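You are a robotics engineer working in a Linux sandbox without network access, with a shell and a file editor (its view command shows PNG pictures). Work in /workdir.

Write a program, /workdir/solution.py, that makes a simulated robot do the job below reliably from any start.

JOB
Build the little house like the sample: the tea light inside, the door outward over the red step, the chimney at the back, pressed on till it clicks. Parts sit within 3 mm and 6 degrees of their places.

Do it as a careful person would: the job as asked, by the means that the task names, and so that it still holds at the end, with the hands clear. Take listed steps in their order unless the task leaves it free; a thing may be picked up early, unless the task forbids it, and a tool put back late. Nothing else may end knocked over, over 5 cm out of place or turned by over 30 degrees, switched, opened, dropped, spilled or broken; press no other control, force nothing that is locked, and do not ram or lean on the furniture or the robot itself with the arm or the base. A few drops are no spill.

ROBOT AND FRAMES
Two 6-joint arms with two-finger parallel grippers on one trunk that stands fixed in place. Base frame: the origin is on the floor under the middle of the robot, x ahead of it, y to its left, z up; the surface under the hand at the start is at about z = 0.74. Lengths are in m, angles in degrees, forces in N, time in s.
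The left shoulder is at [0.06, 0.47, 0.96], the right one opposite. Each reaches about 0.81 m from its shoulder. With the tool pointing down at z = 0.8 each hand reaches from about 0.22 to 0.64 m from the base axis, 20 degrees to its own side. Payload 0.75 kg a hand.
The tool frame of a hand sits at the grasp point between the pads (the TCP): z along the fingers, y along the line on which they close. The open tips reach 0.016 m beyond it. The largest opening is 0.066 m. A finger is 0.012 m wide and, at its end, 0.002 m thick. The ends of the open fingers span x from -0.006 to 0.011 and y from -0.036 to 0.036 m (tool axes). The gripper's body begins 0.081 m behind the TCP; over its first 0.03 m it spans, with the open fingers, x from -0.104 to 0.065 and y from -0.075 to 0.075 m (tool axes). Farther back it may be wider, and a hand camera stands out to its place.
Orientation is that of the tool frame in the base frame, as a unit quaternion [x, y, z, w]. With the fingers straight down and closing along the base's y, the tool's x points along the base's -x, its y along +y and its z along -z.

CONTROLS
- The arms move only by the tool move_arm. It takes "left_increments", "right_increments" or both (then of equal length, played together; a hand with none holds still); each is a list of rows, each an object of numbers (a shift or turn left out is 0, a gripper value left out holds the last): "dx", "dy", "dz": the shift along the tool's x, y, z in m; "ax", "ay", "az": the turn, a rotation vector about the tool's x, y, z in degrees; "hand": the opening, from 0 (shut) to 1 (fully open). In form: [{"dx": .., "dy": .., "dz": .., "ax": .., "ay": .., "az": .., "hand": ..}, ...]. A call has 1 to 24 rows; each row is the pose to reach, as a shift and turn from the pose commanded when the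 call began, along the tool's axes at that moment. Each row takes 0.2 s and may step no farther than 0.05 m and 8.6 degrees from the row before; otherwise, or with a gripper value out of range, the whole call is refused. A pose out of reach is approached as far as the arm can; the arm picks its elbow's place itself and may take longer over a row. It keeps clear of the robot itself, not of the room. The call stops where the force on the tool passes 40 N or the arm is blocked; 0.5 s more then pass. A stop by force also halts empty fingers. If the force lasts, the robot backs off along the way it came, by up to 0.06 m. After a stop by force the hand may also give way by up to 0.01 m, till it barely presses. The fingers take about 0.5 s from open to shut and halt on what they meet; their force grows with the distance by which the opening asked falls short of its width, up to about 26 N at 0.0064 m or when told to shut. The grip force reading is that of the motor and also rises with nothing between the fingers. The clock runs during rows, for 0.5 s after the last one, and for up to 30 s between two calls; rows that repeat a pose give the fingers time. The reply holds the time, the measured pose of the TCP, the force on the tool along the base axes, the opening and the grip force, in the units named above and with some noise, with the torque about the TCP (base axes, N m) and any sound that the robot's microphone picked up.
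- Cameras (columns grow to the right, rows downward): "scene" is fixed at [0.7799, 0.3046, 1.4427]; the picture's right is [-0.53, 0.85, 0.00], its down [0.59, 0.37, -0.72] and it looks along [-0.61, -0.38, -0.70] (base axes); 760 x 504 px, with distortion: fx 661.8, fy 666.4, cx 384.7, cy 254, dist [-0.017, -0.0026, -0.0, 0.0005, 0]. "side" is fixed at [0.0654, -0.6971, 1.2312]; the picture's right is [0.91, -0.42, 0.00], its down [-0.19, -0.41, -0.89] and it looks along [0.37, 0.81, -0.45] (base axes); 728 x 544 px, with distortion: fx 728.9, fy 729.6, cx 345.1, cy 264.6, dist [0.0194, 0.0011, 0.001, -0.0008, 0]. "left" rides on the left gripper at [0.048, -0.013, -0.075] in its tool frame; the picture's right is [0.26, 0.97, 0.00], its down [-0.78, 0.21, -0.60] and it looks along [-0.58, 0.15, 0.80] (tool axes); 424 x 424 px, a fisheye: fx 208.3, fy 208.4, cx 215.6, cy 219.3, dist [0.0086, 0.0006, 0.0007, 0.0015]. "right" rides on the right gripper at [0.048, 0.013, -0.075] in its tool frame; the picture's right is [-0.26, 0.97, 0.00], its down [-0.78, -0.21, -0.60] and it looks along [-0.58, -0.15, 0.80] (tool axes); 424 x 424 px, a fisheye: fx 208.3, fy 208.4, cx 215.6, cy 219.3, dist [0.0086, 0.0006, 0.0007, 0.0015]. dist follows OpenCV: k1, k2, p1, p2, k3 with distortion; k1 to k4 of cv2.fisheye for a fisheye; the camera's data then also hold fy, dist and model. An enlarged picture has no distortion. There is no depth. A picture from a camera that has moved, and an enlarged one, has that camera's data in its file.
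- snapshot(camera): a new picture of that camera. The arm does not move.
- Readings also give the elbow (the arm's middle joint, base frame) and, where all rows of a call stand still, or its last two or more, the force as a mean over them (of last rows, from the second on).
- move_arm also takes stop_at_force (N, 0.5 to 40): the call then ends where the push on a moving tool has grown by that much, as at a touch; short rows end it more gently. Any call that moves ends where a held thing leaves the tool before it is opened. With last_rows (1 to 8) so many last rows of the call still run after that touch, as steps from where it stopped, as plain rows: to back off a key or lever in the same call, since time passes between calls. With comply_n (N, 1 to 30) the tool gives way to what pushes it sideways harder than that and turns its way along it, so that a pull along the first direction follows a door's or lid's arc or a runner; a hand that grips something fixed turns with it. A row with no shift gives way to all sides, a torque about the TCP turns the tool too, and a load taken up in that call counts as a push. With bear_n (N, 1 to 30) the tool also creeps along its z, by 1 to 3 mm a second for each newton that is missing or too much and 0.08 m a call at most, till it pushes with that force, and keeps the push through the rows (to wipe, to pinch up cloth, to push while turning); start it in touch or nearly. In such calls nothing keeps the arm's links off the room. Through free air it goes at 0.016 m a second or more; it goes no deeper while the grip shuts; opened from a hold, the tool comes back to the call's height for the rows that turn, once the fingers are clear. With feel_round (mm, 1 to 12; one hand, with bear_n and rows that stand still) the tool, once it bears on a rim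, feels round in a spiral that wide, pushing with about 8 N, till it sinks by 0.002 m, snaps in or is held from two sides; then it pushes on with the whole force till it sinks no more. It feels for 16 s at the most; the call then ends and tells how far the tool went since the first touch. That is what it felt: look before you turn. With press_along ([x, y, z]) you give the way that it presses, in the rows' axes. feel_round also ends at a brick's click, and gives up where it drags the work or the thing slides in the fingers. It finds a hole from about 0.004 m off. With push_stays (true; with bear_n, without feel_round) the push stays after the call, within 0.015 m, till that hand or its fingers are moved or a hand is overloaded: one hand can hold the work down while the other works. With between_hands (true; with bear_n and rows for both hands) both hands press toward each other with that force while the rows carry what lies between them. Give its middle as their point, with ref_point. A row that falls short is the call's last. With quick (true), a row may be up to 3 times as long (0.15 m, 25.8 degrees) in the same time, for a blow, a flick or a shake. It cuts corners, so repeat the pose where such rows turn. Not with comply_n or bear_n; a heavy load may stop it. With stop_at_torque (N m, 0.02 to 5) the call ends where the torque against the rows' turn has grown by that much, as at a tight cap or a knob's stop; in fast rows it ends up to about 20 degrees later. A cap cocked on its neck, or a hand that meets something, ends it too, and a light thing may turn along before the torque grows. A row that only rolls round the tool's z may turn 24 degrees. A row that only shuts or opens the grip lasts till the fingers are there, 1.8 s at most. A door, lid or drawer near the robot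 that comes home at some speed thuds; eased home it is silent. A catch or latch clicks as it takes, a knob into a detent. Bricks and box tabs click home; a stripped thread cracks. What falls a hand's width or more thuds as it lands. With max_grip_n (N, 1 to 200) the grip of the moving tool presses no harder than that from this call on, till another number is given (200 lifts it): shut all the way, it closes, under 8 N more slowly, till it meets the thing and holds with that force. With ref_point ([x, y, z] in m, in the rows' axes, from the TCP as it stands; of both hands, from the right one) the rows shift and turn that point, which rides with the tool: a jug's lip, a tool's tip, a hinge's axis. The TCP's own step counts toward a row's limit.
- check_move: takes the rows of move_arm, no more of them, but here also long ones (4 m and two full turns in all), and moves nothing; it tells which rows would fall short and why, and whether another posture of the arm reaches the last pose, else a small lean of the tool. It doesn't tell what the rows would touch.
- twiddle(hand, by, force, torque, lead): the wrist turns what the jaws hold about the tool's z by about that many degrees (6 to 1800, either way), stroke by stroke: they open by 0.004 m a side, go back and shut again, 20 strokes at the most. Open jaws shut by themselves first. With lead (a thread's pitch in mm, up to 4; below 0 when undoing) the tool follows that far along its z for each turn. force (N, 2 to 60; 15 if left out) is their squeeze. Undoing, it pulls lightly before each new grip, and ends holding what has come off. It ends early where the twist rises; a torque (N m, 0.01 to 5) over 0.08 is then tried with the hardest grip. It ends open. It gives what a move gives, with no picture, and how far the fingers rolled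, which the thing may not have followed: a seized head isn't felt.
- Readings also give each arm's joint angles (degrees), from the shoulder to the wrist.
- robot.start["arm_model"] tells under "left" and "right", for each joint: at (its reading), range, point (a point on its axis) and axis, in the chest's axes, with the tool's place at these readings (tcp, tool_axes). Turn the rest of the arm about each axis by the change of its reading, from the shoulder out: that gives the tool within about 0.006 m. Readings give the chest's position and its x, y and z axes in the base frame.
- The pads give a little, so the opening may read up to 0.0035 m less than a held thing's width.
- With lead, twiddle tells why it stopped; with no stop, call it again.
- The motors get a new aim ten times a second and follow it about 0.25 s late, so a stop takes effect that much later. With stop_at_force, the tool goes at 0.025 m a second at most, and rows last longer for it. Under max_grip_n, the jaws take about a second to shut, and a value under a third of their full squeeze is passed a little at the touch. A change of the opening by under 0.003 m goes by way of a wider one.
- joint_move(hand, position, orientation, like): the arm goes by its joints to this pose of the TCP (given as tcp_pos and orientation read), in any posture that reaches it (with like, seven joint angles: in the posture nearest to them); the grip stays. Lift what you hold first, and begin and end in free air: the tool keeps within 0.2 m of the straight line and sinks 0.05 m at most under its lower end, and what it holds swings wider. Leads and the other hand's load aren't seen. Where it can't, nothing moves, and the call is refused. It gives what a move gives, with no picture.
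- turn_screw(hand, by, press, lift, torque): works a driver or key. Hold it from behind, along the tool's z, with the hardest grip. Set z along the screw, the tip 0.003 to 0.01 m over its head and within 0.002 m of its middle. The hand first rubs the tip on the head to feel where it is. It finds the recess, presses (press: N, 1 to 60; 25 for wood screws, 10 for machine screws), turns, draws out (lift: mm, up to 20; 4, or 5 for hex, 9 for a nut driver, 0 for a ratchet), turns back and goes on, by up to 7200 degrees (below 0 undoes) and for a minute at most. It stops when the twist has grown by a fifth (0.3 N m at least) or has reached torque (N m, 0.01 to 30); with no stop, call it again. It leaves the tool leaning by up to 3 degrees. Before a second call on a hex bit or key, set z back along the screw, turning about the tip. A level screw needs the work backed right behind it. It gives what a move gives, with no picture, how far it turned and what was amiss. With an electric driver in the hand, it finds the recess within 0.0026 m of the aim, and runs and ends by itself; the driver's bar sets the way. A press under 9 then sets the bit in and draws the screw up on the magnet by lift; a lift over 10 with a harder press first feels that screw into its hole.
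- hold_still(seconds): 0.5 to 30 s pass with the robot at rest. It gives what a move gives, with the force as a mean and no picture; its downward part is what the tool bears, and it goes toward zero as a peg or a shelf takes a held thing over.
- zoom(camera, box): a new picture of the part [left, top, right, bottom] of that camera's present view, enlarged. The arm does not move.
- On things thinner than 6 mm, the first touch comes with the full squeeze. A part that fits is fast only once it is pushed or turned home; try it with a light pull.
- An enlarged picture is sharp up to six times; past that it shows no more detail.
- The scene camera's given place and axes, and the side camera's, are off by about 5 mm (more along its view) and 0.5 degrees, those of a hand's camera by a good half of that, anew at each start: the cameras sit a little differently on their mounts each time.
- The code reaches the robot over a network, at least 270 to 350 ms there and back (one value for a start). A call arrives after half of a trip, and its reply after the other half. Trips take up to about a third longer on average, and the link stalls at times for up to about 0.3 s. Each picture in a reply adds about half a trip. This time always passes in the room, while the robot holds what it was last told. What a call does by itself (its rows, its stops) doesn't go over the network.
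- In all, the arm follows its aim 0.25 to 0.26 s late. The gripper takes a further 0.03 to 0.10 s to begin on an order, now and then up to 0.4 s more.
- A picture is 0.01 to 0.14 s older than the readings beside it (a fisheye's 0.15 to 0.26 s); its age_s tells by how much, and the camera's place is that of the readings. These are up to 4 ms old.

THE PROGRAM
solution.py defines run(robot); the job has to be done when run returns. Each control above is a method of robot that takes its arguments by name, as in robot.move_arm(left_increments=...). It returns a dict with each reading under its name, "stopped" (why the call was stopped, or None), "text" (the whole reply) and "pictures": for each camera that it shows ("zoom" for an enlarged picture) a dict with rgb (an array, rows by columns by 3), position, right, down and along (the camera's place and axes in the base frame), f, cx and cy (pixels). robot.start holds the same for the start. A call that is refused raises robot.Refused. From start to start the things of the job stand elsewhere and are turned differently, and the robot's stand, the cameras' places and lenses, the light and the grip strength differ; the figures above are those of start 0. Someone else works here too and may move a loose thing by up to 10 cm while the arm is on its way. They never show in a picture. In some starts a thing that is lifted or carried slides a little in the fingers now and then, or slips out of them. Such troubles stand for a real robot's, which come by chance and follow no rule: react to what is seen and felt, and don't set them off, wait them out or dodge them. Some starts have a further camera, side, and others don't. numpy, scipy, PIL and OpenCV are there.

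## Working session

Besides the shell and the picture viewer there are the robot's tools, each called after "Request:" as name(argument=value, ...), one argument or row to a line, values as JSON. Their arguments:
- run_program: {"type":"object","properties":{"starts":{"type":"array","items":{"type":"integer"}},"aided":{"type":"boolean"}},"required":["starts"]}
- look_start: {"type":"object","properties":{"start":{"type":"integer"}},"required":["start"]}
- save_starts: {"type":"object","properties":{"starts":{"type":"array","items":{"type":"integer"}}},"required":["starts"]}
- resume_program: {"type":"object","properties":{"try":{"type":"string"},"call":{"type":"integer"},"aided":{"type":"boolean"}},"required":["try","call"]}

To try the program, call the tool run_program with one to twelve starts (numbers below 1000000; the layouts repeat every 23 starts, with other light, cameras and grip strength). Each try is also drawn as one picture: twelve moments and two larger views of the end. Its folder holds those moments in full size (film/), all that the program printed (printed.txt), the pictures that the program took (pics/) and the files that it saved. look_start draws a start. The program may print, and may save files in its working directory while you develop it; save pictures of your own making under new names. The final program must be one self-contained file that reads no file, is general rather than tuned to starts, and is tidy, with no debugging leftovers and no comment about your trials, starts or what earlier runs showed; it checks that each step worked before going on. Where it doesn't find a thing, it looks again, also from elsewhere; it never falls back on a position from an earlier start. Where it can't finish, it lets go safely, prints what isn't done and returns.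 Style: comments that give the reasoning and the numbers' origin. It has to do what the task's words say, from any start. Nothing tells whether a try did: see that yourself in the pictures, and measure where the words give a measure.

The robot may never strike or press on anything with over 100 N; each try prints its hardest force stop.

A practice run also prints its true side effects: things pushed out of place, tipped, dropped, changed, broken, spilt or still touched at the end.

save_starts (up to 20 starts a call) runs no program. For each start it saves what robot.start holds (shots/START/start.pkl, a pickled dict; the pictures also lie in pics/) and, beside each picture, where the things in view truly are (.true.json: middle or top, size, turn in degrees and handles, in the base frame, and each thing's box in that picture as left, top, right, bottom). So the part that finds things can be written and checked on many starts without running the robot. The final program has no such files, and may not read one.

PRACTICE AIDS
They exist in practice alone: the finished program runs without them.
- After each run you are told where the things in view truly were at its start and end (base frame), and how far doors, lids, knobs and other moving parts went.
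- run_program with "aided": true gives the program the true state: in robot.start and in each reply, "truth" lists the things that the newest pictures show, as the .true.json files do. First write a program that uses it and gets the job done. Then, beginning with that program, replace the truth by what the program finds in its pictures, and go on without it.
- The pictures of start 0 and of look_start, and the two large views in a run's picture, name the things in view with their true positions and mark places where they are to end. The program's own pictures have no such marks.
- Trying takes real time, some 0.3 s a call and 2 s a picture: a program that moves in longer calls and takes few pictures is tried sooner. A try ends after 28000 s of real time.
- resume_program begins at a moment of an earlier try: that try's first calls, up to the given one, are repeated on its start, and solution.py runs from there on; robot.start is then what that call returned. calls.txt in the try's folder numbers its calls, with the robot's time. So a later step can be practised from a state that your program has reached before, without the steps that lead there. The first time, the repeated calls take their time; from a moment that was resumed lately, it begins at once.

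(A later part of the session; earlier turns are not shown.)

```bash
cd /workdir; cat src/55_scout*
```

```text
# ----------------------------------------------------------------------------------------------
# Getting about, and keeping track of the things.
# ----------------------------------------------------------------------------------------------

# How far off a thing may be (shifts and turns in its own frame; for a held one, at the fingertips).
IN_SLOT = np.array([0.3, 0.25, 0.1, 1.5, 0.2, 0.6])
NUDGED = np.array([1.5, 1.5, 0.0, 0.0, 0.0, 1.0])
LET_GO = np.array([1.0, 1.0, 1.5, 2.5, 2.5, 2.0])
PINCHED = np.array([1.5, 0.3, 1.5, 1.5, 2.5, 1.5])
SLIPPED = np.array([6.0, 0.3, 6.0, 3.0, 15.0, 3.0])
HUNT_REACH = 55.0   # how far round one place a fallen part is sought in one set of pictures


class Scout:
    """Knows the things of the job and where they are."""

    def __init__(self, robot):
        self.link, self.world = Link(robot), World()
        self.arms = [Arm(self.link, self.world, side) for side in ("left", "right")]
        self.sight = Sight(self.link, self.world, self.arms)
        thing = partial(Thing, self.world)
        self.sample, self.holder = thing("sample", HOUSE), thing("holder", HOLDER)
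        self.base = thing("base", BASE, BASE_GRASPS)
        on_base, in_holder = partial(places, self.base, TAB), partial(places, self.holder, TAB, (0, 180))
        self.light = thing("tea light", TEA_LIGHT, LIGHT_GRASPS, LIGHT_RESCUES, on_base(ROUND, LIGHT_SEAT), steady=35)
        sides = [thing("side wall", SIDE_WALL, SIDE_GRASPS, SIDE_RESCUES, on_base((0, 180), seat),
                       in_holder(*SIDE_SLOTS)) for seat in SIDE_SEATS]
        # The door's gable gets its door once a picture has shown where that is.
        self.door, self.window = self.gables = [
            thing(name, WINDOW_GABLE, GABLE_GRASPS, GABLE_RESCUES, on_base(angles, seat), in_holder(*GABLE_SLOTS))
            for name, angles, seat in (("door gable", [0], DOOR_SEAT), ("window gable", (0, 180), WINDOW_SEAT))]
        self.roof = thing("roof", ROOF, ROOF_GRASPS, ROOF_RESCUES, places(self.base, 0, [0], ROOF_SEAT), steady=20)
        self.chimney = thing("chimney", CHIMNEY, CHIMNEY_GRASPS, CHIMNEY_RESCUES,
                             places(self.roof, PEG, ROUND, CHIMNEY_SEAT), steady=14)
        # The side walls go before the gables: between two gables they would have only 0.5 mm to spare.
        self.walls = sides + self.gables
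        self.parts = [self.light, *self.walls, self.roof, self.chimney]
        for wall, slot in zip(self.walls, SIDE_SLOTS + GABLE_SLOTS):
            wall.put(self.holder.pose @ slot, IN_SLOT, self.holder)
            wall.regain()
        self.holder.lose()

    def other(self, arm):
        return self.arms[arm is self.arms[0]]

    def go(self, arm, goal, opening=None):
        obstacles = obstacles_of(self.world, *(arm.held.stack() if arm.held else ()))
        other = self.other(arm)
        obstacles += arm_at(other, other.pose, other.width)
        arm.follow(plan_way(arm, goal, obstacles, max(arm.width, opening or 0)))
        if opening and not arm.held and abs(opening - arm.width) > 0.5:
            arm.grip(opening)

    def travel(self, arm, goal, opening=None):
        """Takes an arm to a pose, after the other one has made room (unless it holds out a part)."""
        self.park(self.other(arm))
        self.go(arm, goal, opening)

    def park(self, *arms):
        for arm in arms:
            pose = shift(290, 0.9 * arm.joints.shoulder[1], 1060) @ DOWN
            if not arm.held and norm((arm.pose - pose)[:3, 3]) > 50:
                self.go(arm, pose)

    def look_round(self, arm):
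        """A wide picture of all that stands on the table, which corrects the arm's offsets."""
        standing = [thing for thing in things_of(self.world) if thing.family()[0].parent is None]
        view = self.sight.picture(arm.side)
        if standing and any(self.sight.match(view, standing).values()):
            self.sight.map_table(view)

    def hand_cameras(self, points, count, arms=None, facing=UP):
        """Brings hand cameras to see these points from several sides, and names each in its turn."""
        arms = arms or [arm for arm in self.arms if arm.held] or self.arms
        views = viewpoints(arms, points, count, facing)
        for arm, pose in sorted(views, key=lambda view: view[0] is not views[0][0]):
            self.travel(arm, pose, OPENING)
            self.look_round(arm)
            yield arm.side

    def cameras(self, points, count, facing=UP):
        yield from self.sight.fixed
        yield from self.hand_cameras(points, count, facing=facing)

    def survey(self):
        """Finds all things, and measures the errors of both arms by them and by their own fingers."""
        self.park(*self.arms)
        for arm in self.arms:
            arm.find_aim()
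        self.review()
        for camera in self.sight.fixed:
            self.sight.first_views[camera] = view = self.sight.keep(self.sight.picture(camera))
            self.sight.map_table(view)
        for arm in self.arms:
            thing = min(self.holder, self.base, key=lambda thing: norm(thing.middle - arm.joints.shoulder))
            for camera in self.hand_cameras(thing.corners, 1, [arm]):
                for opening in (OPENING, 30):
                    arm.grip(opening)
                    self.sight.look([camera], arm.fingers, focus=apply(arm.pose, grid((-15, 20), (-55, 55), (-10, 16))))
                self.look_round(arm)
                self.sight.look([camera], thing.stack())
        self.find_door()

    def find_door(self):
        """Looks which gable in the holder has the red door, and on which side."""
        slots = self.door.slots
        for slot in slots:
            for camera in self.cameras(apply(slot.pose, DOOR_POINTS), 2, facing=-slot.pose[:3, 1]):
                view = self.sight.picture(camera, np.vstack([body.corners for body in self.holder.stack()]))
                if view and any(self.sight.match(view, self.holder.stack()).values()):
                    reds = [share(self.sight.redness(view, place.pose), 12) for place in slots]
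                    if max(reds) > SEEN:
                        index = np.argmax(reds)
                        self.door.shape = self.door.own_shape = DOOR_GABLE
                        self.door.put(slots[index].pose, IN_SLOT, self.holder)
                        self.window.put(slots[index - 2].pose, IN_SLOT, self.holder)
                        return
        raise Trouble("no gable shows a door")

    def review(self):
        """Makes sure that all things are still where they were, and looks for those that are not."""
        families = [thing.stack() for thing in things_of(self.world) if thing.parent is None]
        for family in families:
            family[0].loosen(NUDGED, on_table(*family[0].middle[:2]))
        # The wide picture is too coarse to measure by; it only tells what needs a closer look.
        state = self.world.state()
        verdicts = self.sight.match(self.sight.picture("scene"), *families)
        self.world.restore(state)
        for family in families:
            doubtful = [thing for thing in family if not verdicts.get(thing, thing.parent)
                        and not (thing is self.light and thing.done)]   # the walls shade it too much
            if doubtful:
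                self.inspect(family, doubtful)
        # The sample is found first, so that its roof and chimney are not taken for the loose ones.
        missing = [thing for thing in (self.sample, self.base, self.holder, self.roof, *self.walls, self.light,
                                       self.chimney) if not thing.found]
        if missing:
            self.find(missing)

    def inspect(self, family, doubtful):
        missed = []
        for camera in self.cameras(np.vstack([thing.corners for thing in doubtful]), 2):
            verdicts = self.sight.look([camera], family)
            doubtful = [thing for thing in doubtful if not verdicts.get(thing)]
            missed += [] if camera in self.sight.fixed else verdicts
            if not doubtful:
                break
        for thing in doubtful:
            if thing in missed and thing.known:
                thing.upset |= thing.parent is not None
                thing.lose()

    def find(self, things):
        self.park(*self.arms)
        for camera in self.sight.fixed:
            standing = [thing for thing in things if not thing.found and not thing.upset]
            if standing:
                self.sight.search(camera, standing)
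        for thing in things:
            if not thing.found:
                self.hunt(thing)

    def hunt(self, thing):
        """Looks for a thing in any position: where the table has changed, where it was, and round that."""
        last, searched = thing.middle, []
        changed = self.sight.changes(thing.shape.radius) if self.sight.first_views else []
        ring = [last + 1.7 * HUNT_REACH * turn("z", angle)[:3, 0] for angle in ROUND[::2]]
        for centre in [*changed[:1], last, *changed[1:], *ring]:
            if all(norm((centre - other)[:2]) > HUNT_REACH / 3 for other in searched):
                searched.append(centre)
                score, place = self.hunt_at(thing, centre, 0.8)
                if SEEN < score and not thing.found:    # it may lie partly outside these pictures
                    self.hunt_at(thing, place, SURE)
                if thing.found:
                    return
        raise Trouble(f"the {thing.name} is not to be found")

    def hunt_at(self, thing, centre, enough):
        """Tells how well and where the thing fits best near a centre; with enough, it counts as found."""
        centre, reach = np.r_[centre[:2], TABLE_Z + 30], HUNT_REACH + thing.shape.radius / 2
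        top = max([60, *(other.corners[:, 2].max() - TABLE_Z for other in things_of(self.world)
                         if norm((other.middle - centre)[:2]) < reach)])
        points = np.array([(*p, TABLE_Z + z) for r, z in ((reach, 5), (reach / 2, 15), (reach / 4, 35), (reach / 2, top + 20))
                           for p in circle(*centre[:2], r, 12)])
        views = [self.sight.keep(view) for camera in self.cameras(points, 3)
                 for view in [self.sight.picture(camera, points)] if view]
        poses = likely_poses(views, thing.shape, centre, HUNT_REACH, things_of(self.world))
        poses += [place.pose for place in thing.vacant([*thing.seats[:1], *thing.slots])
                  if norm(place.pose[:2, 3] - centre[:2]) < HUNT_REACH]
        state = self.world.state()
        score, place = self.sight.try_poses(views, thing, poses, CLIMBED), thing.middle
        if score > enough:
            thing.regain()
            self.settle(thing)
        else:
            self.world.restore(state)
        return score, place

    @staticmethod
    def settle(thing):
        """Notes how a thing that was found again lies: it may have fallen into a seat or a slot."""
        pose = thing.pose
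        if thing.is_round:      # its grasps are laid out from its x axis, so take one that is level
            pose = pose @ turn("z", bearing(pose[2]) + 90)
        homes = [place.home for place in thing.vacant([*thing.seats, *thing.slots]) if thing.is_at(place, 4, 8)]
        thing.put(pose, LET_GO / 2, *homes[:1])
        thing.upset = not homes and thing.rescues is not None

    def unsettle(self, thing):
        """Whatever the hand has touched may have moved a little, with all that is joined to it."""
        for body in thing.family():
            if body.parent is None:
                body.loosen(NUDGED, on_table(*body.middle[:2]))
            elif body in self.walls or body is self.roof:
                body.loosen(NUDGED if body is self.roof else IN_SLOT * (0.5, 0.3, 0, 1, 0, 0.5))

    def covered(self, points):
        """Whether something other than the job's things is on the table at these points, or no table."""
        sides = ConvexHull(np.vstack([thing.corners[:, :2] for thing in things_of(self.world)])).equations
        amid = (grid(CELL_X, CELL_Y, [1]) @ sides.T).max(1).reshape(len(CELL_X), -1) < 15
        bare, not_bare = self.sight.votes
        free = (bare > 0) | ((not_bare == 0) & amid)
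        i, j = (np.clip(((points[..., k] - cells[0]) / CELL).round().astype(int), 0, len(cells) - 1)
                for k, cells in enumerate((CELL_X, CELL_Y)))
        return ~free[i, j]

    def spots_for(self, part, wish, keep_free=()):
        return free_spots(self.arms, part, self.covered, [*keep_free, *obstacles_of(self.world, *part.stack())], wish)
```

```bash
cd /workdir; cat src/60_job* src/48*
```

```text
# ----------------------------------------------------------------------------------------------
# Taking and putting.
# ----------------------------------------------------------------------------------------------

class Handler(Scout):
    """Moves things, and checks each move by sight."""

    @property
    def clicked(self):
        return "snap" in self.link.heard

    def approach(self, arm, thing, pose, opening):
        """Brings the hand to just short of a pose in a thing's frame, looking at the thing on the way."""
        self.travel(arm, thing.pose @ pose @ shift(z=-APPROACH), opening)
        self.look_round(arm)
        for distance in (LIFT, 12):
            if not self.sight.look([arm.side], thing.family()).get(thing, True):
                if not self.sight.look(self.sight.fixed, thing.family()).get(thing):
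                    if thing.parent is None:
                        thing.lose()
                    raise Trouble(f"the {thing.name} is not where it was")
            arm.steer(thing.pose @ pose @ shift(z=-distance), 1.5)

    def take(self, arm, thing, grasp):
        """Closes the fingers on a thing."""
        self.approach(arm, thing, grasp.pose, grasp.opening)
        goal = thing.pose @ grasp.pose
        arm.glide(goal)
        if norm(apply(arm.pose, TIP) - apply(goal, TIP)) > 1.3:
            arm.steer(goal, 1.0, tries=2)
        if Grasps([grasp]).heights(thing.pose)[0] < 2.5:    # the table itself sets the height best
            arm.glide(goal, push=1.0)
        arm.grip(0, grasp.force)
        self.unsettle(thing)
        if not -PADS_GIVE < arm.width - grasp.width < 2:
            raise Trouble(f"the fingers missed the {thing.name}")

    def pick(self, arm, part, grasp):
        self.take(arm, part, grasp)
        # The closing fingers centre and square the part; along the pads it stays where it was.
        tip, meant = arm.pose @ shift(*TIP), grasp.pose @ shift(*TIP)
        offset = to_six(inv(tip) @ part.pose @ meant) * (1, 0, 1, 0, 1, 0)
        giver = part.parent if part.parent in self.arms else None
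        part.put(tip @ from_six(offset) @ inv(meant), PINCHED, arm, tip)
        arm.held, arm.grasp, part.done, part.setbacks = part, grasp, False, 0
        if giver:
            giver.held = None
            giver.grip(giver.grasp.opening)
            self.withdraw(giver, APPROACH)
        else:
            arm.glide(shift(z=LIFT) @ arm.goal_pose, 2.5)
        self.watch(arm)

    def watch(self, arm, place=None):
        """Measures the held part and the place where it is to go, in the same pictures."""
        part, home = arm.held, place and place.home
        focus = np.vstack([part.corners, apply(place.pose, grid((-45, 45), (-35, 35), [0]))]) if home else None
        groups = [home.family(), part.stack()] if home else [part.stack()]
        for doubt, enough in ((PINCHED / 2, CLEARLY_SEEN), (SLIPPED, SEEN)):
            part.loosen(doubt, arm.pose @ shift(*TIP))
            verdicts = self.sight.look([arm.side, *self.sight.fixed], *groups, focus=focus, enough=enough)
            if not verdicts.get(home, True):
                raise Trouble(f"the {home.name} is not where it was")
            if verdicts.get(part, True):
                return
        raise Trouble(f"the {part.name} does not sit in the fingers as it did")

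    def put(self, arm, place):
        """Lowers the held part on to its place and into it."""
        part, depth = arm.held, place.depth
        corners = apply(place.pose, part.shape.corners)
        foot = apply(inv(place.pose), [*apply(place.pose, part.shape.middle)[:2], corners[:, 2].min()])

        def over(height):
            return shift(z=height) @ place.pose @ inv(part.local)

        def miss():
            return apply(part.pose, foot) - apply(place.pose, foot)

        if not part.is_at(Place(None, shift(z=miss()[2]) @ place.pose, 0), 8, 10):
            # A gable comes down outside the side walls and then moves in against them.
            outward = 12 * unit((place.pose - self.base.pose)[:3, 3] * (1, 1, 0))
            self.travel(arm, shift(*outward * (part in self.gables and place.home is self.base)) @ over(depth + 16))
            self.look_round(arm)
        self.watch(arm, place)
        for _ in range(5):
            arm.steer(over(depth + 5), 1.3, apply(part.local, foot))
            self.watch(arm, place)
            if not depth:
                # Nothing guides the roof along its ridge, so it must come down right.
                arm.glide(over(0), 1.0, 0.3)
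                if not place.home or miss()[2] < 2 and abs(miss() @ place.pose[:3, 1]) < 0.9:
                    return
                continue
            # The bevels guide a part in from 1.3 mm off. If it lands on the rim, slide it over.
            aside = np.zeros(3)
            for _ in range(4):
                arm.glide(shift(*aside) @ over(depth - 1), 1.0, 2.0)
                if miss()[2] < depth - 2:
                    for push in (2.5, 4, 6):
                        arm.glide(over(0), 1.0, push)
                        if miss()[2] < 1.5 or part is self.chimney and self.clicked:
                            return
                    break
                aside -= miss() * (1, 1, 0)
            self.unsettle(place.home)
        raise Trouble(f"the {part.name} does not go in")

    def press(self, arm):
        """Presses the chimney on till it clicks. The hand may drag the roof, so that is judged anew."""
        self.roof.done = False
        for push in (5, 8, 12, 16):
            if not self.clicked:
                arm.glide(arm.goal_pose, push=push)

    def release(self, arm, home):
        part, arm.held = arm.held, None
        part.put(part.pose, LET_GO, home)
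        part.upset = tilt_of(part.pose) > 20
        arm.grip(arm.grasp.opening)
        self.withdraw(arm, 45)
        self.unsettle(part)
        if not self.sight.look([arm.side, *self.sight.fixed], part.family()).get(part):
            self.inspect(part.family(), [part])

    @staticmethod
    def withdraw(arm, distance):
        arm.glide(arm.goal_pose @ shift(z=-LIFT), 2.5)
        arm.move(arm.goal_pose @ shift(z=LIFT - distance))

    def deliver(self, arm, place):
        if arm.held is self.chimney:
            self.link.heard = ""
        self.put(arm, place)
        if place.home is self.roof:
            self.press(arm)
        self.release(arm, place.home)

    def transfer(self, part, route):
        """Carries a part along a route, if there is one. With two plans, it goes from hand to hand."""
        for plan in route:
            self.pick(plan.arm, part, plan.grasp)
            if plan is route[-1]:
                self.deliver(plan.arm, plan.place)
            else:
                self.travel(plan.arm, plan.place.pose @ inv(part.local))
                self.watch(plan.arm)
        return bool(route)

    def bring(self, part, targets):
        return self.transfer(part, Routes(self.arms, part).direct(part.pose, targets))

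    def upright_rests(self, part):
        return part.vacant(part.slots) if part.slots else rests(part, self.spots_for(part, MIDDLE), np.eye(4))

    def set_down(self, arm):
        """Lowers the held part, as it hangs, on to a free spot and lets it go there."""
        part = arm.held
        posture = shift(*-part.pose[:3, 3]) @ part.pose
        place = plan_put(arm, rests(part, self.spots_for(part, MIDDLE), posture))
        if not place:
            raise Trouble(f"there is no room to put the {part.name} down")
        self.travel(arm, shift(z=LIFT) @ place.pose @ inv(part.local))
        arm.glide(place.pose @ inv(part.local), push=0.5)
        self.release(arm, None)

    def drag(self, part, arm, touch, move):
        """Presses lightly on a part with the shut fingers and draws it over the table."""
        touch = inv(part.pose) @ touch
        self.approach(arm, part, touch, 1.0)
        arm.glide(part.pose @ touch, push=3.0)
        part.lose()
        part.local, part.upset = shift(*move) @ part.pose, True
        goals = arm.line(arm.goal_pose, part.pose @ touch, 3.0)
        arm.goal = goals[-1]
        arm.send([goal + arm.lead for goal in goals])
        self.withdraw(arm, APPROACH)

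    def slide_base(self, site):
        base = self.base
        arm, grasp, way = plan_slide(self.arms, base, site, obstacles_of(self.world, *base.stack()))
        self.take(arm, base, grasp)
        arm.follow([arm.inverse(pose @ grasp.pose) for pose in [*way, way[-1]]])
        arm.glide(way[-1] @ grasp.pose)
        arm.relax()
        reached = arm.pose @ inv(grasp.pose)
        base.put(on_table(*reached[:2, 3], yaw_of(reached)), 3 * NUDGED)
        arm.grip(grasp.opening)
        self.withdraw(arm, APPROACH)
        if not self.sight.look([arm.side], base.stack()).get(base):
            raise Trouble("the base is not where it was slid to")

    def recover(self):
        """After a trouble: lets go of what is pinched but not held, and gets into free air."""
        for arm in sorted(self.arms, key=lambda arm: bool(arm.held)):
            if arm.held:
                arm.glide(shift(z=LIFT) @ arm.goal_pose, 2.5)
            elif arm.pinching or not is_clear(hand_at(arm.pose, arm.width), obstacles_of(self.world), 15):
                arm.grip(arm.width + 8)
                self.withdraw(arm, APPROACH)
            arm.find_aim()


# ----------------------------------------------------------------------------------------------
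# The job.
# ----------------------------------------------------------------------------------------------

class Builder(Handler):
    """Decides from what it sees what is to be done next, so it can go on after any mishap."""

    def __init__(self, robot):
        super().__init__(robot)
        self.base_moves = 0

    def unfinished(self):
        """The parts that are not in place. A part must at first be well within the job's 3 mm and
        6 degrees, to allow for the error of the measure."""
        for part in self.parts:
            limits = (2.8, 5.5) if part.done or part.attempts > 2 else (2.0, 4.0)
            part.done = (part.known and any(part.parent is seat.home and part.is_at(seat, *limits) for seat in part.seats)
                         and (part is not self.chimney or self.clicked))
        return [part for part in self.parts if not part.done]

    def measure_house(self):
        house = self.base.stack()
        self.unsettle(self.base)
        for camera in self.cameras(np.vstack([wall.corners for wall in self.walls]), 2):
            self.sight.look([camera], house)

    def move_base(self, parts):
        """Makes one move towards a site from which these parts can be mounted, if that is needed."""
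        base, arms = self.base, self.arms
        if self.base_moves > 7 or all_in_reach(arms, base, base.pose, parts):
            return False
        others = [thing for thing in things_of(self.world) if thing.parent is None and thing not in (base, *parts)]
        site = plan_site(arms, base, parts, others, self.covered)
        if site is None:
            return False
        self.base_moves += 1
        way = [Placed(BASE, pose) for pose in on_table(*np.linspace(site_of(base), site, 6).T)]
        for part in parts:
            if part.parent is None and in_the_way(site_of(base), site[None], part)[0]:
                return any(self.bring(part, rests(part, [spot], np.eye(4)))
                           for spot in self.spots_for(part, part.middle[:2], way))
        self.slide_base(site)
        return True

    def advance(self, part):
        """Takes a part to its seat or, if no arm can, into a position from which that is easier."""
        part.attempts += 1
        if part.attempts > 10:
            raise Trouble(f"the {part.name} does not stay in place")
        routes = Routes(self.arms, part, self.upright_rests(part))
        lying = rests(part, self.spots_for(part, MIDDLE), turn("x", 90), turn("x", -90))
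        if not self.transfer(part, routes.onward(part.pose) or routes.roundabout(lying)):
            drag = routes.dragging(self.covered)
            if not drag:
                raise Trouble(f"no arm can bring the {part.name} to its place")
            self.drag(part, *drag)

    def resume(self, arm, to_seat):
        """Goes on with a part that is still held after a trouble; the more often, the more humbly."""
        part = arm.held
        part.setbacks += 1
        place = (to_seat and part.setbacks < 2 and plan_put(arm, part.seats)
                 or part.setbacks < 3 and plan_put(arm, self.upright_rests(part)))
        if place:
            self.deliver(arm, place)
        else:
            self.set_down(arm)

    def step(self):
        """Does the next thing that is needed; tells whether there was one."""
        if self.door.own_shape is not DOOR_GABLE:
            self.survey()
        self.review()
        if self.unfinished()[:1] in ([], [self.roof]) and not any(arm.held for arm in self.arms):
            self.measure_house()
        todo = self.unfinished()
        if not todo:
            return False
        part = todo[0]
        for arm in self.arms:
            if arm.held:
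                self.resume(arm, arm.held is part)
                return True
        if self.roof.parent is self.base and part not in (self.roof, self.chimney):
            if not self.bring(self.roof, self.upright_rests(self.roof)):
                raise Trouble("the roof cannot be taken off again")
            return True
        if part is self.light and not part.upset and self.bring(part, part.seats):
            return True
        # The base is gripped by its slots, so it can be moved only while they are empty.
        if not part.upset and not any(wall.parent is self.base for wall in self.walls):
            if self.move_base([other for other in todo if not other.upset]):
                return True
        self.advance(part)
        return True

    def build(self):
        troubles, shaken = [], False
        for _ in range(50):     # a smooth run takes about a dozen steps
            try:
                if shaken:
                    self.recover()
                shaken = False
                if not self.step():
                    return
            except Trouble as trouble:
                print(f"Trouble: {trouble}.")
                troubles, shaken = troubles + [str(trouble)], True
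                if troubles.count(str(trouble)) > 3:
                    return

    def leave(self):
        """Puts down what is still held and takes the hands clear."""
        for arm in self.arms * 4:
            try:
                if arm.held:
                    self.recover()
                    self.resume(arm, False)
                self.park(arm)
            except Trouble as trouble:
                print(f"Trouble: {trouble}.")


def run(robot):
    builder = Builder(robot)
    builder.build()
    builder.leave()
    unfinished = [part.name for part in builder.unfinished()]
    print(f"Not done; not in place: {', '.join(unfinished)}." if unfinished else "The house is built.")
# ----------------------------------------------------------------------------------------------
# Grasps.
# ----------------------------------------------------------------------------------------------

# The pose is the tool's, in the thing's frame.
Grasp = namedtuple("Grasp", "pose cost width opening force")
LIGHT_GRIP = 12.0   # N; ample for parts of a few dozen grams, if the pads have a good hold of them
ROUND = range(0, 360, 30)


def hand_at(pose, opening):
    return [Placed(PALM, pose), *(Placed(f, pose @ shift(y=s * opening / 2)) for f, s in zip(FINGERS, (-1, 1)))]


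class Grasps(list):
    """Grasps to choose from, with arrays to sift them all at once."""

    def __init__(self, *lists):
        super().__init__(sum(lists, []))
        self.poses, self.costs = np.array([g.pose for g in self]), np.array([g.cost for g in self])
        self.openings = np.array([g.opening for g in self])

    def heights(self, pose):
        """How high the fingers are over the table, with the thing at this pose."""
        rise = (pose @ self.poses)[:, 2]
        return np.min([(rise[:, :3] @ shape.corners.T).min(1) + side * rise[:, 1] * self.openings / 2
                       for shape, side in zip(FINGERS, (-1, 1))], axis=0) + rise[:, 3] - TABLE_Z

    def possible(self, pose):
        """Which of them keep the hand off the table and the robot's trunk."""
        palms = (np.c_[PALM.corners, np.ones(len(PALM.corners))] @ (pose @ self.poses).transpose(0, 2, 1))[..., :3]
        return (np.minimum(palms[..., 2] - TABLE_Z, TRUNK.distances(palms)).min(1) > 4) & (self.heights(pose) > 0.3)


def from_above(tips, headings, width, opening, best_lean, force=LIGHT_GRIP):
    """Grasps of an upright thing, with the fingertips at one of these (x, y, z, cost). The hand may
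    lean over to its camera's side: that adds reach, and the camera then sees a held part's end."""
    return [Grasp(turn("z", heading) @ shift(*tip) @ turn("y", -lean) @ DOWN @ shift(*-TIP),
                  ((lean - best_lean) / 30) ** 2 + cost, width, opening, force)
            for *tip, cost in tips for heading in headings for lean in range(0, 36, 5)]


def from_all_round(frame, spots, width):
    """Grasps of a fallen part that close along a frame's y on one of these (x, z, cost). Where the
    table is in the way, the fingertips may stop short of the spot and hold with their corners."""
    ends = [(turn("y", angle) @ turn("z", spin) @ shift(*depth * UP - TIP), cost)
            for angle in range(0, 360, 10) for spin in (0, 180)
            for depth, cost in ((5, 0), (2, 0.2), (0, 0.5), (-2, 0.9))]
    return [Grasp(frame @ shift(x, 0, z) @ end, 1 + cost + more, width, min(width + 14, OPENING), FULL_GRIP)
            for x, z, cost in spots for end, more in ends]


# The fingers flare, so between the gables in the holder they take only a side wall's top.
SIDE_GRASPS = Grasps(from_above([(0, 0, 45, 0), (-7, 0, 47, 0.15), (-13, 0, 49, 0.3)], (0, 180), 6, 14, 15))
GABLE_GRASPS = Grasps(from_above([(0, 0, 74, 0)], (0, 180), 6, 20, 15))
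ROOF_GRASPS = Grasps(from_above([(x, 0, RIDGE_TOP - 11.5, abs(x) / 20) for x in (0, -10, 10)], (90, 270), 13, 26, 5))
LIGHT_GRASPS = Grasps(from_above([(0, 0, 8.8, 0), (0, 0, 10, 0.4), (0, 0, 11.5, 0.9)], ROUND, 37, 52, 0))
CHIMNEY_GRASPS = Grasps(from_above([(0, 0, 11, 0)], ROUND, 17.5, 32, -10))
# The base is pinched through two opposite slots, with a fingertip in the middle of each.
BASE_GRASPS = Grasps(from_above([(0, 0, PLATE_TOP - 4.5, 0)], (0, 180), 57.4, 61, 0, FULL_GRIP),
                     from_above([(0, 0, PLATE_TOP - 4.5, 0)], (90, 270), 63.4, OPENING, -5, FULL_GRIP))

# A fallen wall is taken by its faces or its edges. Of a gable only the tab is narrow enough.
FACES, EDGES = np.eye(4), turn("z", 90)
SIDE_RESCUES = Grasps(from_all_round(FACES, [(x, z, 0.2) for x in (-18, 0, 18) for z in (10, 30, 49)], 6),
                      from_all_round(EDGES, [(0, z, abs(z - 33) / 40) for z in (8, 20, 33, 43, 52)], 57),
                      from_all_round(shift(z=29.5) @ turn("x", 90), [(x, 0, 0.8) for x in (-24, 24)], 59),
                      from_all_round(EDGES, [(0, -7.7, 1)], 32))
GABLE_RESCUES = Grasps(from_all_round(FACES, [(x, z, 0.2) for x in (-27, 27) for z in (11, 35, 56)]
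                                      + [(0, 5, 0.2), (0, 82, 0.2)], 6),
                       from_all_round(EDGES, [(0, -7.7, 1)], 44))
ROOF_RESCUES = Grasps(from_all_round(EDGES, [(x, RIDGE_TOP - 5, abs(x) / 80) for x in (-38, -19, 0, 19, 38)], 13),
                      *[from_all_round(turn("z", heading) @ shift(z=50.3) @ turn("x", 45),
                                       [(x, z, 0.6) for x in (-36, 0, 36) for z in (-35, -57)], 6.3)
                        for heading in (90, 270)])
LIGHT_RESCUES = Grasps(*[from_all_round(turn("z", heading), [(0, 10, 0)], 37) for heading in ROUND[:6]])
CHIMNEY_RESCUES = Grasps(*[from_all_round(turn("z", heading), [(0, 12, 0)], 17) for heading in ROUND[:6]])
```

```bash
cd /workdir; cat src/50_plan*
```

```text
# ----------------------------------------------------------------------------------------------
# Planning: who carries a part and how, ways through the air, and places to look from.
# ----------------------------------------------------------------------------------------------

LIFT = 20.0     # a grasp must stay within reach this far up and back, to go in and out straight
APPROACH = 60.0     # the hand first stops this far back from a grasp, to look
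MIDDLE = np.array([390.0, 0.0])     # where both arms reach the table best
EASY_REACH = 540.0      # from a shoulder, seen from above, with the hand upright
MEETINGS = np.array([on_table(*MIDDLE, yaw) @ shift(z=height) @ turn("z", towards) @ turn("y", tilt) @ turn("z", -towards)
                     for height, yaw, tilt, towards
                     in grid((120, 180, 240), range(0, 360, 15), (0, 25, 50, 75), range(0, 360, 45))])
Plan = namedtuple("Plan", "arm grasp place")


class Place(namedtuple("Place", "home seat depth")):
    """A pose on a home (or, with none, in the room) that a part enters going `depth` mm down."""

    @property
    def pose(self):
        return self.home.pose @ self.seat if self.home else self.seat


def places(home, depth, angles, *seats):
    return [Place(home, seat @ turn("z", angle), depth) for seat in seats for angle in angles]


class Thing(Body):
    """A body on the table. A part of the house has equally good seats, and a wall slots to wait in."""

    def __init__(self, world, name, shape, grasps=None, rescues=None, seats=(), slots=(), steady=0):
        super().__init__(world, name, shape)
        self.steady = steady    # let go on the table at this tilt (half of what topples it), it rights itself
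        self.grasps, self.rescues, self.seats, self.slots = grasps, rescues, seats, slots
        self.is_round = len(seats) == len(ROUND)
        self.turns = [turn("z", angle) for angle in ((0,) if self.is_round else range(0, 360, 20))]
        self.local, self.done = on_table(*MIDDLE), False
        self.attempts = self.setbacks = 0   # tries to mount it, and troubles since it was picked up

    def is_at(self, place, distance, angle):
        relative = inv(place.pose) @ self.pose
        return (norm(apply(relative, self.shape.middle) - self.shape.middle) < distance
                and (tilt_of(relative) if self.is_round else norm(to_six(relative)[3:])) < angle)

    def vacant(self, candidates):
        """Those of these places in which no other part stands."""
        others = [body for body in self.world.bodies() if body is not self and body.parent]
        return [place for place in candidates if place.home.known and not any(
            body.parent is place.home and norm((body.local - place.seat)[:3, 3]) < TAB for body in others)]

    def shapes_at(self, pose):
        """The part, with what stands on it, at another pose."""
        return [Placed(body.shape, pose @ inv(self.pose) @ body.pose) for body in self.stack()]


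def things_of(world):
    return [body for body in world.bodies() if isinstance(body, Thing)]


def obstacles_of(world, *but):
    return [Placed(thing.shape, thing.pose) for thing in (*things_of(world), world.trunk) if thing not in but]


def clearance(movers, obstacles, enough):
    """The least gap between two lists of placed shapes, or `enough` if it is wider than that."""
    gap = enough
    for shape, pose in movers:
        for other, other_pose in obstacles:
            if norm(apply(pose, shape.middle) - apply(other_pose, other.middle)) < shape.radius + other.radius + gap:
                relative = inv(other_pose) @ pose
                gap = min(gap, other.distances(apply(relative, shape.feelers)).min(),
                          shape.distances(apply(inv(relative), other.feelers)).min())
    return gap


def is_clear(movers, obstacles, gap):
    """Whether placed shapes keep a gap all round, and more to the table with the low things on it."""
    lowest = min(apply(pose, shape.corners)[:, 2].min() for shape, pose in movers)
    return lowest > TABLE_Z + 10 + gap and clearance(movers, obstacles, gap) >= gap


class Holds:
    """What it costs each arm to hold a part at one pose with each grasp; infinity where it can't."""

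    def __init__(self, arms, part, grasps, pose):
        self.arms, self.part, self.grasps, self.pose = arms, part, grasps, pose
        self.obstacles = obstacles_of(part.world, *part.stack())
        self.crowding = lru_cache(None)(self.crowding)
        above = grasps.possible(pose)
        tools = pose @ grasps.poses[above]
        lean = np.degrees(np.arccos(np.clip(-tools[:, 2, 2], -1, 1)))
        self.costs = np.full((len(arms), len(grasps)), np.inf)
        for arm, costs in zip(arms, self.costs):
            margin = arm.margin(np.array([tools, shift(z=LIFT) @ tools, tools @ shift(z=-LIFT)])).min(0)
            strain = np.maximum(10 - margin, 0) / 25 + np.abs(arm.inverse(tools)[:, 5]) / 800
            costs[above] = np.where(margin > 0, strain + lean / 500 + (np.maximum(lean - 35, 0) / 30) ** 2, np.inf)

    def crowding(self, index):
        """The further cost of a grasp for coming near other things; worked out only when asked for."""
        grasp = self.grasps[index]
        near, far = 6, 15   # the gaps that the fingers and the palm would like to have
        for back in (0, APPROACH / 2, APPROACH):
            palm, *fingers = hand_at(self.pose @ grasp.pose @ shift(z=-back), grasp.opening)
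            near, far = clearance(fingers, self.obstacles, near), clearance([palm], self.obstacles, far)
            if near < 0.3 or far < 4:
                return np.inf
        if clearance(hand_at(grasp.pose, grasp.width + 2.5), self.part.shapes_at(np.eye(4)), 1) < 0:
            return np.inf
        return (6 - near) / 5 + (15 - far) / 10

    def some(self, arm, count):
        """Good grasps for one of the arms that differ from each other: (cost, grasp)."""
        costs, chosen = self.grasps.costs + self.costs[self.arms.index(arm)], []
        cameras = self.grasps.poses @ (50, 0, -80, 1)
        while len(chosen) < count and costs.min() < np.inf:
            index = costs.argmin()
            if self.crowding(index) < np.inf:
                chosen.append((costs[index] + self.crowding(index), self.grasps[index]))
                costs[norm(cameras - cameras[index], axis=1) < 25] = np.inf
            costs[index] = np.inf
        return chosen


def plan_put(arm, targets):
    """The best of these places for the part that an arm holds, as it holds it; or None."""
    grasps = Grasps([arm.grasp._replace(pose=inv(arm.held.local), width=arm.grasp.opening)])
    options = [(cost, place) for place in targets for cost, _ in Holds([arm], arm.held, grasps, place.pose).some(arm, 1)]
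    return min(options, key=lambda option: option[0])[1] if options else None


class Routes:
    """Ways to carry one part while all else stays put. Each is a list of plans; empty if there is none."""

    def __init__(self, arms, part, upright=()):
        self.arms, self.part, self.upright, self.known = arms, part, upright, {}

    def holds(self, grasps, pose):
        key = id(grasps), pose.tobytes()
            self.known[key] = Holds(self.arms, self.part, grasps, pose)

    def direct(self, start, targets, grasps=None):
        """The best way for one arm to take the part from a pose to one of these places."""
        grasps = grasps or self.part.grasps
        first, lasts = self.holds(grasps, start), [self.holds(grasps, place.pose) for place in targets]
        costs = np.reshape([grasps.costs + first.costs + last.costs for last in lasts], (-1, *first.costs.shape))
        best, least = [], np.inf
        for flat in np.argsort(costs, axis=None):
            target, arm, grasp = np.unravel_index(flat, costs.shape)
            cost = costs[target, arm, grasp]
            if cost >= least:
                break
            cost += first.crowding(grasp)
            if cost < least and cost + lasts[target].crowding(grasp) < least:
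                best, least = [Plan(self.arms[arm], grasps[grasp], targets[target])], cost + lasts[target].crowding(grasp)
            least -= 0.001      # small gains are not worth a long search
        return best

    def by_handover(self, start, targets):
        """One arm lifts the part and holds it out, and the other takes it to one of these places."""
        part, options, obstacles = self.part, [], obstacles_of(self.part.world, *self.part.stack())
        for giver, taker in (self.arms, self.arms[::-1]):
            gives = self.holds(part.rescues, start).some(giver, 25)
            options += [(cost + more, giver, give, Plan(taker, take, place))
                        for place in (targets if gives else ()) for grasps in (part.grasps, part.rescues)
                        for more, take in self.holds(grasps, place.pose).some(taker, 15) for cost, give in gives]
        meetings = MEETINGS @ shift(*-part.shape.middle)
        for _, giver, give, plan in sorted(options, key=lambda option: option[0]):
            pair = (giver, give), plan[:2]
            if any(clearance(*[hand_at(grasp.pose @ shift(z=-back), grasp.opening) for (_, grasp), back in zip(pair, backs)],
                             10) < 10 for backs in ((0, 0), (40, 0), (0, 40))):
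                continue
            margin = np.min([arm.margin(meetings @ grasp.pose @ shift(z=-back))
                             for arm, grasp in pair for back in (0, APPROACH)], axis=0)
            # The taker's camera should look down, to see the part against the table.
            costs = np.maximum(20 - margin, 0) / 10 + meetings[:, 2, 3] / 200 + 3 * (meetings @ plan.grasp.pose)[:, 2, 2]
            for meeting in meetings[margin > 3][np.argsort(costs[margin > 3])[:100]]:
                near, far = ([arm_at(arm, meeting @ grasp.pose @ shift(z=-back), grasp.opening) for arm, grasp in pair]
                             for back in (0, APPROACH))
                if is_clear(sum(near + far, part.shapes_at(meeting)), obstacles, 25) and clearance(*near, 9) >= 9:
                    return [Plan(giver, give, Place(None, meeting, 0)), plan]
        return []

    @cached_property
    def handy(self):
        """Those of the upright places from which an arm can take the part straight to its seat."""
        run = len(ROUND) if self.part.is_round else 1
        return [place for i in range(0, len(self.upright), run) if self.direct(self.upright[i].pose, self.part.seats)
                for place in self.upright[i:i + run]]

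    def onward(self, start):
        """The simplest way to the part's seat, or to a place where it stands handy."""
        part = self.part
        route = self.direct(start, part.seats) or self.direct(start, self.handy)
        if route:
            return route
        tilted = [Place(None, resting(part, place.pose @ turn(axis, sign * part.steady)), 0)
                  for place in self.handy for axis in "xy"[:2 - part.is_round] for sign in (-1, 1)]
        return (self.direct(start, self.handy + (tilted if part.steady else part.seats), part.rescues)
                or self.by_handover(start, part.seats) or self.by_handover(start, self.handy[::len(self.handy) // 9 + 1]))

    def roundabout(self, lying):
        """A way to one of these places, where the part lies so that it can go on from there."""
        routes = (self.direct(self.part.pose, [lying[i]], self.part.rescues)
                  for i in np.random.default_rng(0).permutation(len(lying)))
        return next((route for route in islice(filter(None, routes), 25) if self.onward(route[0].place.pose)), [])

    def dragging(self, covered):
        """(arm, pose, shift) for a fingertip to draw the part to where it can go on from; or None."""
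        part, obstacles = self.part, obstacles_of(self.part.world, *self.part.stack())
        sky = part.middle + 100 * UP
        top = sky - min(cast(sky, -UP[None], [part])[0][0], 100) * UP
        touches = sorted(from_above([(0, 0, 0, 0)], ROUND, 0, 0, 0), key=lambda touch: touch.cost)

        def cost(move):
            gaps = [clearance(part.shapes_at(shift(*share * move) @ part.pose), obstacles, 30) for share in np.linspace(0, 1, 8)]
            return (10 * max(min(gaps[0], 3) - min(gaps), 0) - gaps[-1] + norm(move) / 15
                    + norm((part.middle + move)[:2] - MIDDLE) / 5 + 200 * covered((part.corners + move)[:, :2]).mean())

        def drags():
            for move in sorted((length * turn("z", angle)[:3, 0] for length, angle in grid((30, 60, 100, 150), ROUND)), key=cost)[:20]:
                yield from islice(((arm, shift(*top) @ touch.pose, move) for touch in touches for arm in self.arms
                                   for way in [np.array([shift(*top + share * move) @ touch.pose for share in (0, 0.5, 1)])]
                                   if arm.margin(way).min() > 0
                                   and all(clearance(hand_at(pose, 0), obstacles, 4) >= 4 for pose in way)), 1)

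        options = list(drags())
        return next((drag for drag in options if self.onward(shift(*drag[2]) @ part.pose)), options and options[0])


def arm_at(arm, pose, opening):
    """The shapes of an arm's hand, forearm and load."""
    load = arm.held.shapes_at(pose @ arm.held.local) if arm.held else []
    return [*hand_at(pose, opening), Placed(LIMB, arm.joints.elbow(arm.inverse(pose))), *load]


def plan_way(arm, goal, obstacles, opening):
    """Joint goals that go straight up, over and straight down: the lowest such way that is clear.

    Where something is overhead at one end, such as the other hand, the way there leads aside."""
    def shapes(joints):
        return arm_at(arm, arm.forward(joints), opening)

    def comes_no_nearer(leg, end):
        least = clearance(arm_at(arm, end, opening), obstacles, 8) - 3
        return all(clearance(shapes(joints), obstacles, 8) > least for joints in leg)

    start, ends = arm.goal_pose, []
    for distance, azimuth in grid((50, 100, 150), ROUND):
        aside = shift(*distance * turn("z", azimuth)[:3, 0])
        ends += [(aside @ start, goal)] * int(arm.margin(aside @ start) > 0)
        ends += [(start, aside @ goal)] * int(arm.margin(aside @ goal) > 0)
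    for first, last in [(start, goal), *ends]:
        out = [] if first is start else arm.line(start, first, 15.0)
        back = [] if last is goal else arm.line(last, goal, 15.0)
        for height in np.arange(min(start[2, 3], goal[2, 3]), TABLE_Z + 400, 20):
            high_first, high_last = (shift(z=max(height - pose[2, 3], 0)) @ pose for pose in (first, last))
            up, down = out + arm.line(first, high_first, 15.0), arm.line(high_last, last, 15.0) + back
            over = arm.swing(up[-1], arm.inverse(arm.within_reach(high_last)), 22.0 if arm.held else 32.0)
            if all(is_clear(shapes(joints), obstacles, 20) for joints in [up[-1], *over]):
                if comes_no_nearer(up, start) and comes_no_nearer(down, goal):
                    return up + over + over[-1:] + down + down[-1:]
                break
    raise Trouble(f"the {arm.side} arm has no clear way")


def viewpoints(arms, points, count, facing):
    """(arm, pose) for hand cameras to see points that face one way, from directions that differ."""
    centre, obstacles, options, chosen = points.mean(0), obstacles_of(arms[0].world), [], []
    for azimuth, tilt in grid(ROUND, (10, 25, 40, 55)):
        lean = turn("z", azimuth) @ turn("y", tilt) @ turn("z", -azimuth)
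        eye = centre + 260 * lean[:3, 2]
        shown = (cast(eye, unit(points - eye), obstacles)[0] > norm(points - eye, axis=1) - 1).mean()
        shown *= min(lean[:3, 2] @ facing / 0.4, 1)
        for arm in arms:
            # The camera's best view is just past the fingertips, 20 degrees off the tool's axis.
            pose = (shift(*eye) @ lean @ turn("z", bearing(centre - arm.joints.shoulder)) @ turn("y", 20)
                    @ DOWN @ shift(*-arm.eye.local[:3, 3]))
            if arm.margin(pose) > 0 and is_clear(arm_at(arm, pose, OPENING), obstacles, 35):
                options.append([shown - abs(tilt - 25) / 100, lean[:3, 2], arm, pose])
    for _ in range(min(count, len(options))):
        _, direction, *view = max(options, key=lambda option: option[0])
        chosen.append(view)
        for option in options:
            option[0] -= np.exp(-(norm(option[1] - direction) / 0.6) ** 2)
    return chosen


def free_spots(arms, part, covered, obstacles, wish):
    """Spots on the bare table with room for a part, those in reach and near a wished-for point first.

    `covered(points)` tells where the table is not bare."""
    cells, spots = grid(CELL_X, CELL_Y), []
    taken = covered(cells)
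    for shape, pose in obstacles:
        sides = ConvexHull(apply(pose, shape.corners)[:, :2]).equations
        taken |= (cells @ sides[:, :2].T + sides[:, 2]).max(1) < CELL
    room = CELL * distance_transform_edt(~taken.reshape(len(CELL_X), -1)).ravel() - 0.85 * part.shape.radius
    far = np.min([norm(cells - arm.joints.shoulder[:2], axis=1) for arm in arms], axis=0) - EASY_REACH
    costs = np.where(room > 12, norm(cells - wish, axis=1) - 3 * np.minimum(room, 50) + 2 * np.maximum(far, 0), np.inf)
    while len(spots) < 8 and costs.min() < np.inf:
        spots.append(cells[costs.argmin()])
        costs[norm(cells - spots[-1], axis=1) < 60] = np.inf
    return spots


def resting(part, pose):
    """The pose, raised or lowered until the part just touches the table."""
    return shift(z=TABLE_Z - apply(pose, part.shape.corners)[:, 2].min()) @ pose


def rests(part, spots, *tilts):
    """Places for a part on these spots of the table, tipped in one of these ways, facing any way."""
    return [Place(None, resting(part, on_table(*spot, yaw) @ tilt @ shift(*-part.shape.middle)), 0)
            for spot in spots for tilt in tilts for yaw in ROUND]


def plan_drag(arms, part, covered):
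    """(arm, first pose, last pose) for a fingertip to draw a part to where it has most room; or None."""
    obstacles, options = obstacles_of(part.world, *part.stack()), []

    def room(move):
        gaps = [clearance(part.shapes_at(shift(*share * move) @ part.pose), obstacles, 40) for share in (0.2, 0.5, 1)]
        end = (part.middle + move)[:2]
        return 3 * min(gaps) + gaps[-1] - norm(end - MIDDLE) / 5 - 200 * covered((part.corners + move)[:, :2]).mean()

    move = max((50 * turn("z", angle)[:3, 0] for angle in ROUND), key=room)
    sky = part.middle + 100 * UP
    top = sky - min(cast(sky, -UP[None], [part])[0][0], 100) * UP
    for arm in arms:
        for grasp in from_above([(0, 0, 0, 0)], ROUND, 0, 0, 0):
            poses = shift(*top) @ grasp.pose, shift(*top + move) @ grasp.pose
            if arm.margin(shift(z=LIFT) @ np.array(poses)).min() > 0:
                options.append((min(clearance(hand_at(pose, 0), obstacles, 15) for pose in poses), grasp.cost, arm, poses))
    gap, _, arm, poses = max(options, key=lambda option: option[0] - 3 * option[1], default=(0, 0, None, None))
    return (arm, *poses) if gap > 1 else None


# ----------------------------------------------------------------------------------------------
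# Planning a site for the base. The holder is mostly out of the right arm's reach, and the base
# out of the left arm's.
# ----------------------------------------------------------------------------------------------

def footprint_gap(sites, body):
    """The gap, seen from above, between a body and the base at each site (x, y, yaw)."""
    corners = apply(body.pose, body.shape.corners)[:, :2]
    hull = corners[ConvexHull(corners).vertices] @ (1, 1j)
    rim = np.concatenate([np.linspace(a, b, int(abs(b - a) / 12) + 1, endpoint=False)
                          for a, b in zip(hull, np.roll(hull, 1))])
    local = (rim - (sites[:, :1] + 1j * sites[:, 1:2])) * np.exp(-1j * np.radians(sites[:, 2:]))
    half = BASE.corners.max(0)
    return np.maximum(np.abs(local.real) - half[0], np.abs(local.imag) - half[1]).min(1)


def site_of(body):
    return np.array([*body.pose[:2, 3], yaw_of(body.pose)])


def in_the_way(start, sites, body):
    """Whether the base would come too near a body when it slides from `start` to each site."""
    least = min(12.0, footprint_gap(start[None], body)[0] - 1)
    return np.any([footprint_gap(start + share * (sites - start), body) < least
                   for share in np.linspace(0.1, 1, 10)], axis=0)


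def reach_cost(arms, part, base_poses):
    """For each pose of the base, the cost of the best grasp that reaches the part and its seat."""
    wrists = np.array([apply(grasp.pose, (0, 0, -HAND)) for grasp in part.grasps])
    best = np.full(len(base_poses), np.inf)

    def spans(arm, poses):
        shoulder = (inv(poses) @ (*arm.joints.shoulder - LIFT * UP, 1))[..., None, :3]
        return norm(wrists - shoulder, axis=-1)

    for arm in arms:
        picks = (spans(arm, part.pose) < LONGEST_SPAN - 9) & part.grasps.possible(part.pose)
        for home, seat, _ in part.seats:
            seat = home.seats[0].seat @ seat if home.seats else seat
            # The base won't come to lie exactly where it is meant to, so keep more in hand there.
            puts = spans(arm, base_poses @ seat) < LONGEST_SPAN - 18
            best = np.minimum(best, np.where(picks & puts, part.grasps.costs, np.inf).min(1))
    return best


def plan_site(arms, base, parts, fixed, covered):
    """Where to slide the base so that some arm can bring each part; None if there is no such place.

    Short slides and upright grasps are preferred, and ways along which no part has to be cleared.
    """
    start = site_of(base)
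    moves = grid(range(-260, 121, 10), range(-200, 261, 10), range(-150, 151, 10))
    sites, costs = start + moves, norm(moves[:, :2], axis=1) / 150 + np.abs(moves[:, 2]) / 70

    def add(extra):
        keep = np.isfinite(costs + extra)
        return sites[keep], (costs + extra)[keep]

    underside = grid(np.linspace(-65, 65, 7), np.linspace(-52, 52, 6), [0], [1])
    sites, costs = add(np.where(covered(on_table(*sites.T)[:, :2, 3]), np.inf, 0))
    for part in sorted(parts, key=lambda part: len(part.grasps) * len(part.seats)):
        sites, costs = add(reach_cost(arms, part, on_table(*sites.T)))
    for body in fixed:
        sites, costs = add(np.where(in_the_way(start, sites, body), np.inf, 0))
    for part in parts:
        if part.parent is None:
            sites, costs = add(in_the_way(start, sites, part) * (1 + part.shape.radius / 25))
    for share in (0.5, 1):
        poses = on_table(*(start + share * (sites - start)).T)
        sites, costs = add(25 * covered((underside @ poses.transpose(0, 2, 1))[..., :2]).mean(1))

    for _ in range(min(len(sites), 80)):
        site = sites[costs.argmin()]
        gone = [part for part in parts if part.parent is None and in_the_way(start, site[None], part)[0]]
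        if all_in_reach(arms, base, on_table(*site), parts, gone):
            return site
        costs += 0.6 * np.exp(-(norm(sites - site, axis=1) / 22) ** 2)    # its neighbours may well fail too
    return None


def all_in_reach(arms, base, pose, parts, gone=()):
    """Whether the parts can be mounted one by one on the base at this pose, with some `gone` aside."""
    state = base.world.state()
    try:
        base.local = pose
        for part in gone:
            part.found = False
        for part in parts:
            route = Routes(arms, part).direct(part.pose, part.vacant(part.seats))
            if not route:
                return False
            (part.parent, part.local, _), part.found = route[0].place, True
        return True
    finally:
        base.world.restore(state)
        for part in gone:
            part.found = True


def plan_slide(arms, base, site, obstacles):
    """The (arm, grasp, poses of the base) that get farthest along the way to a site."""
    start = site_of(base)
    count = int(max(norm((site - start)[:2]) / 8, abs(site[2] - start[2]) / 4)) + 2
    way, options = on_table(*np.linspace(start, site, count).T), []
    for arm in arms:
        for grasp in base.grasps:
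            margins = arm.margin(shift(z=LIFT) @ way @ grasp.pose)
            length = 0
            while (length < count and margins[length] > 0
                   and clearance(hand_at(way[length] @ grasp.pose, grasp.opening), obstacles, 6) >= 6):
                length += 1
            if length > 1:
                cost = grasp.cost + max(10 - margins[:length].min(), 0) / 20 - 8 * length / count
                options.append((cost + abs(arm.inverse(way[0] @ grasp.pose)[5]) / 400, arm, grasp, way[:length]))
    if not options:
        raise Trouble("no arm can take hold of the base")
    return min(options, key=lambda option: option[0])[1:]
```

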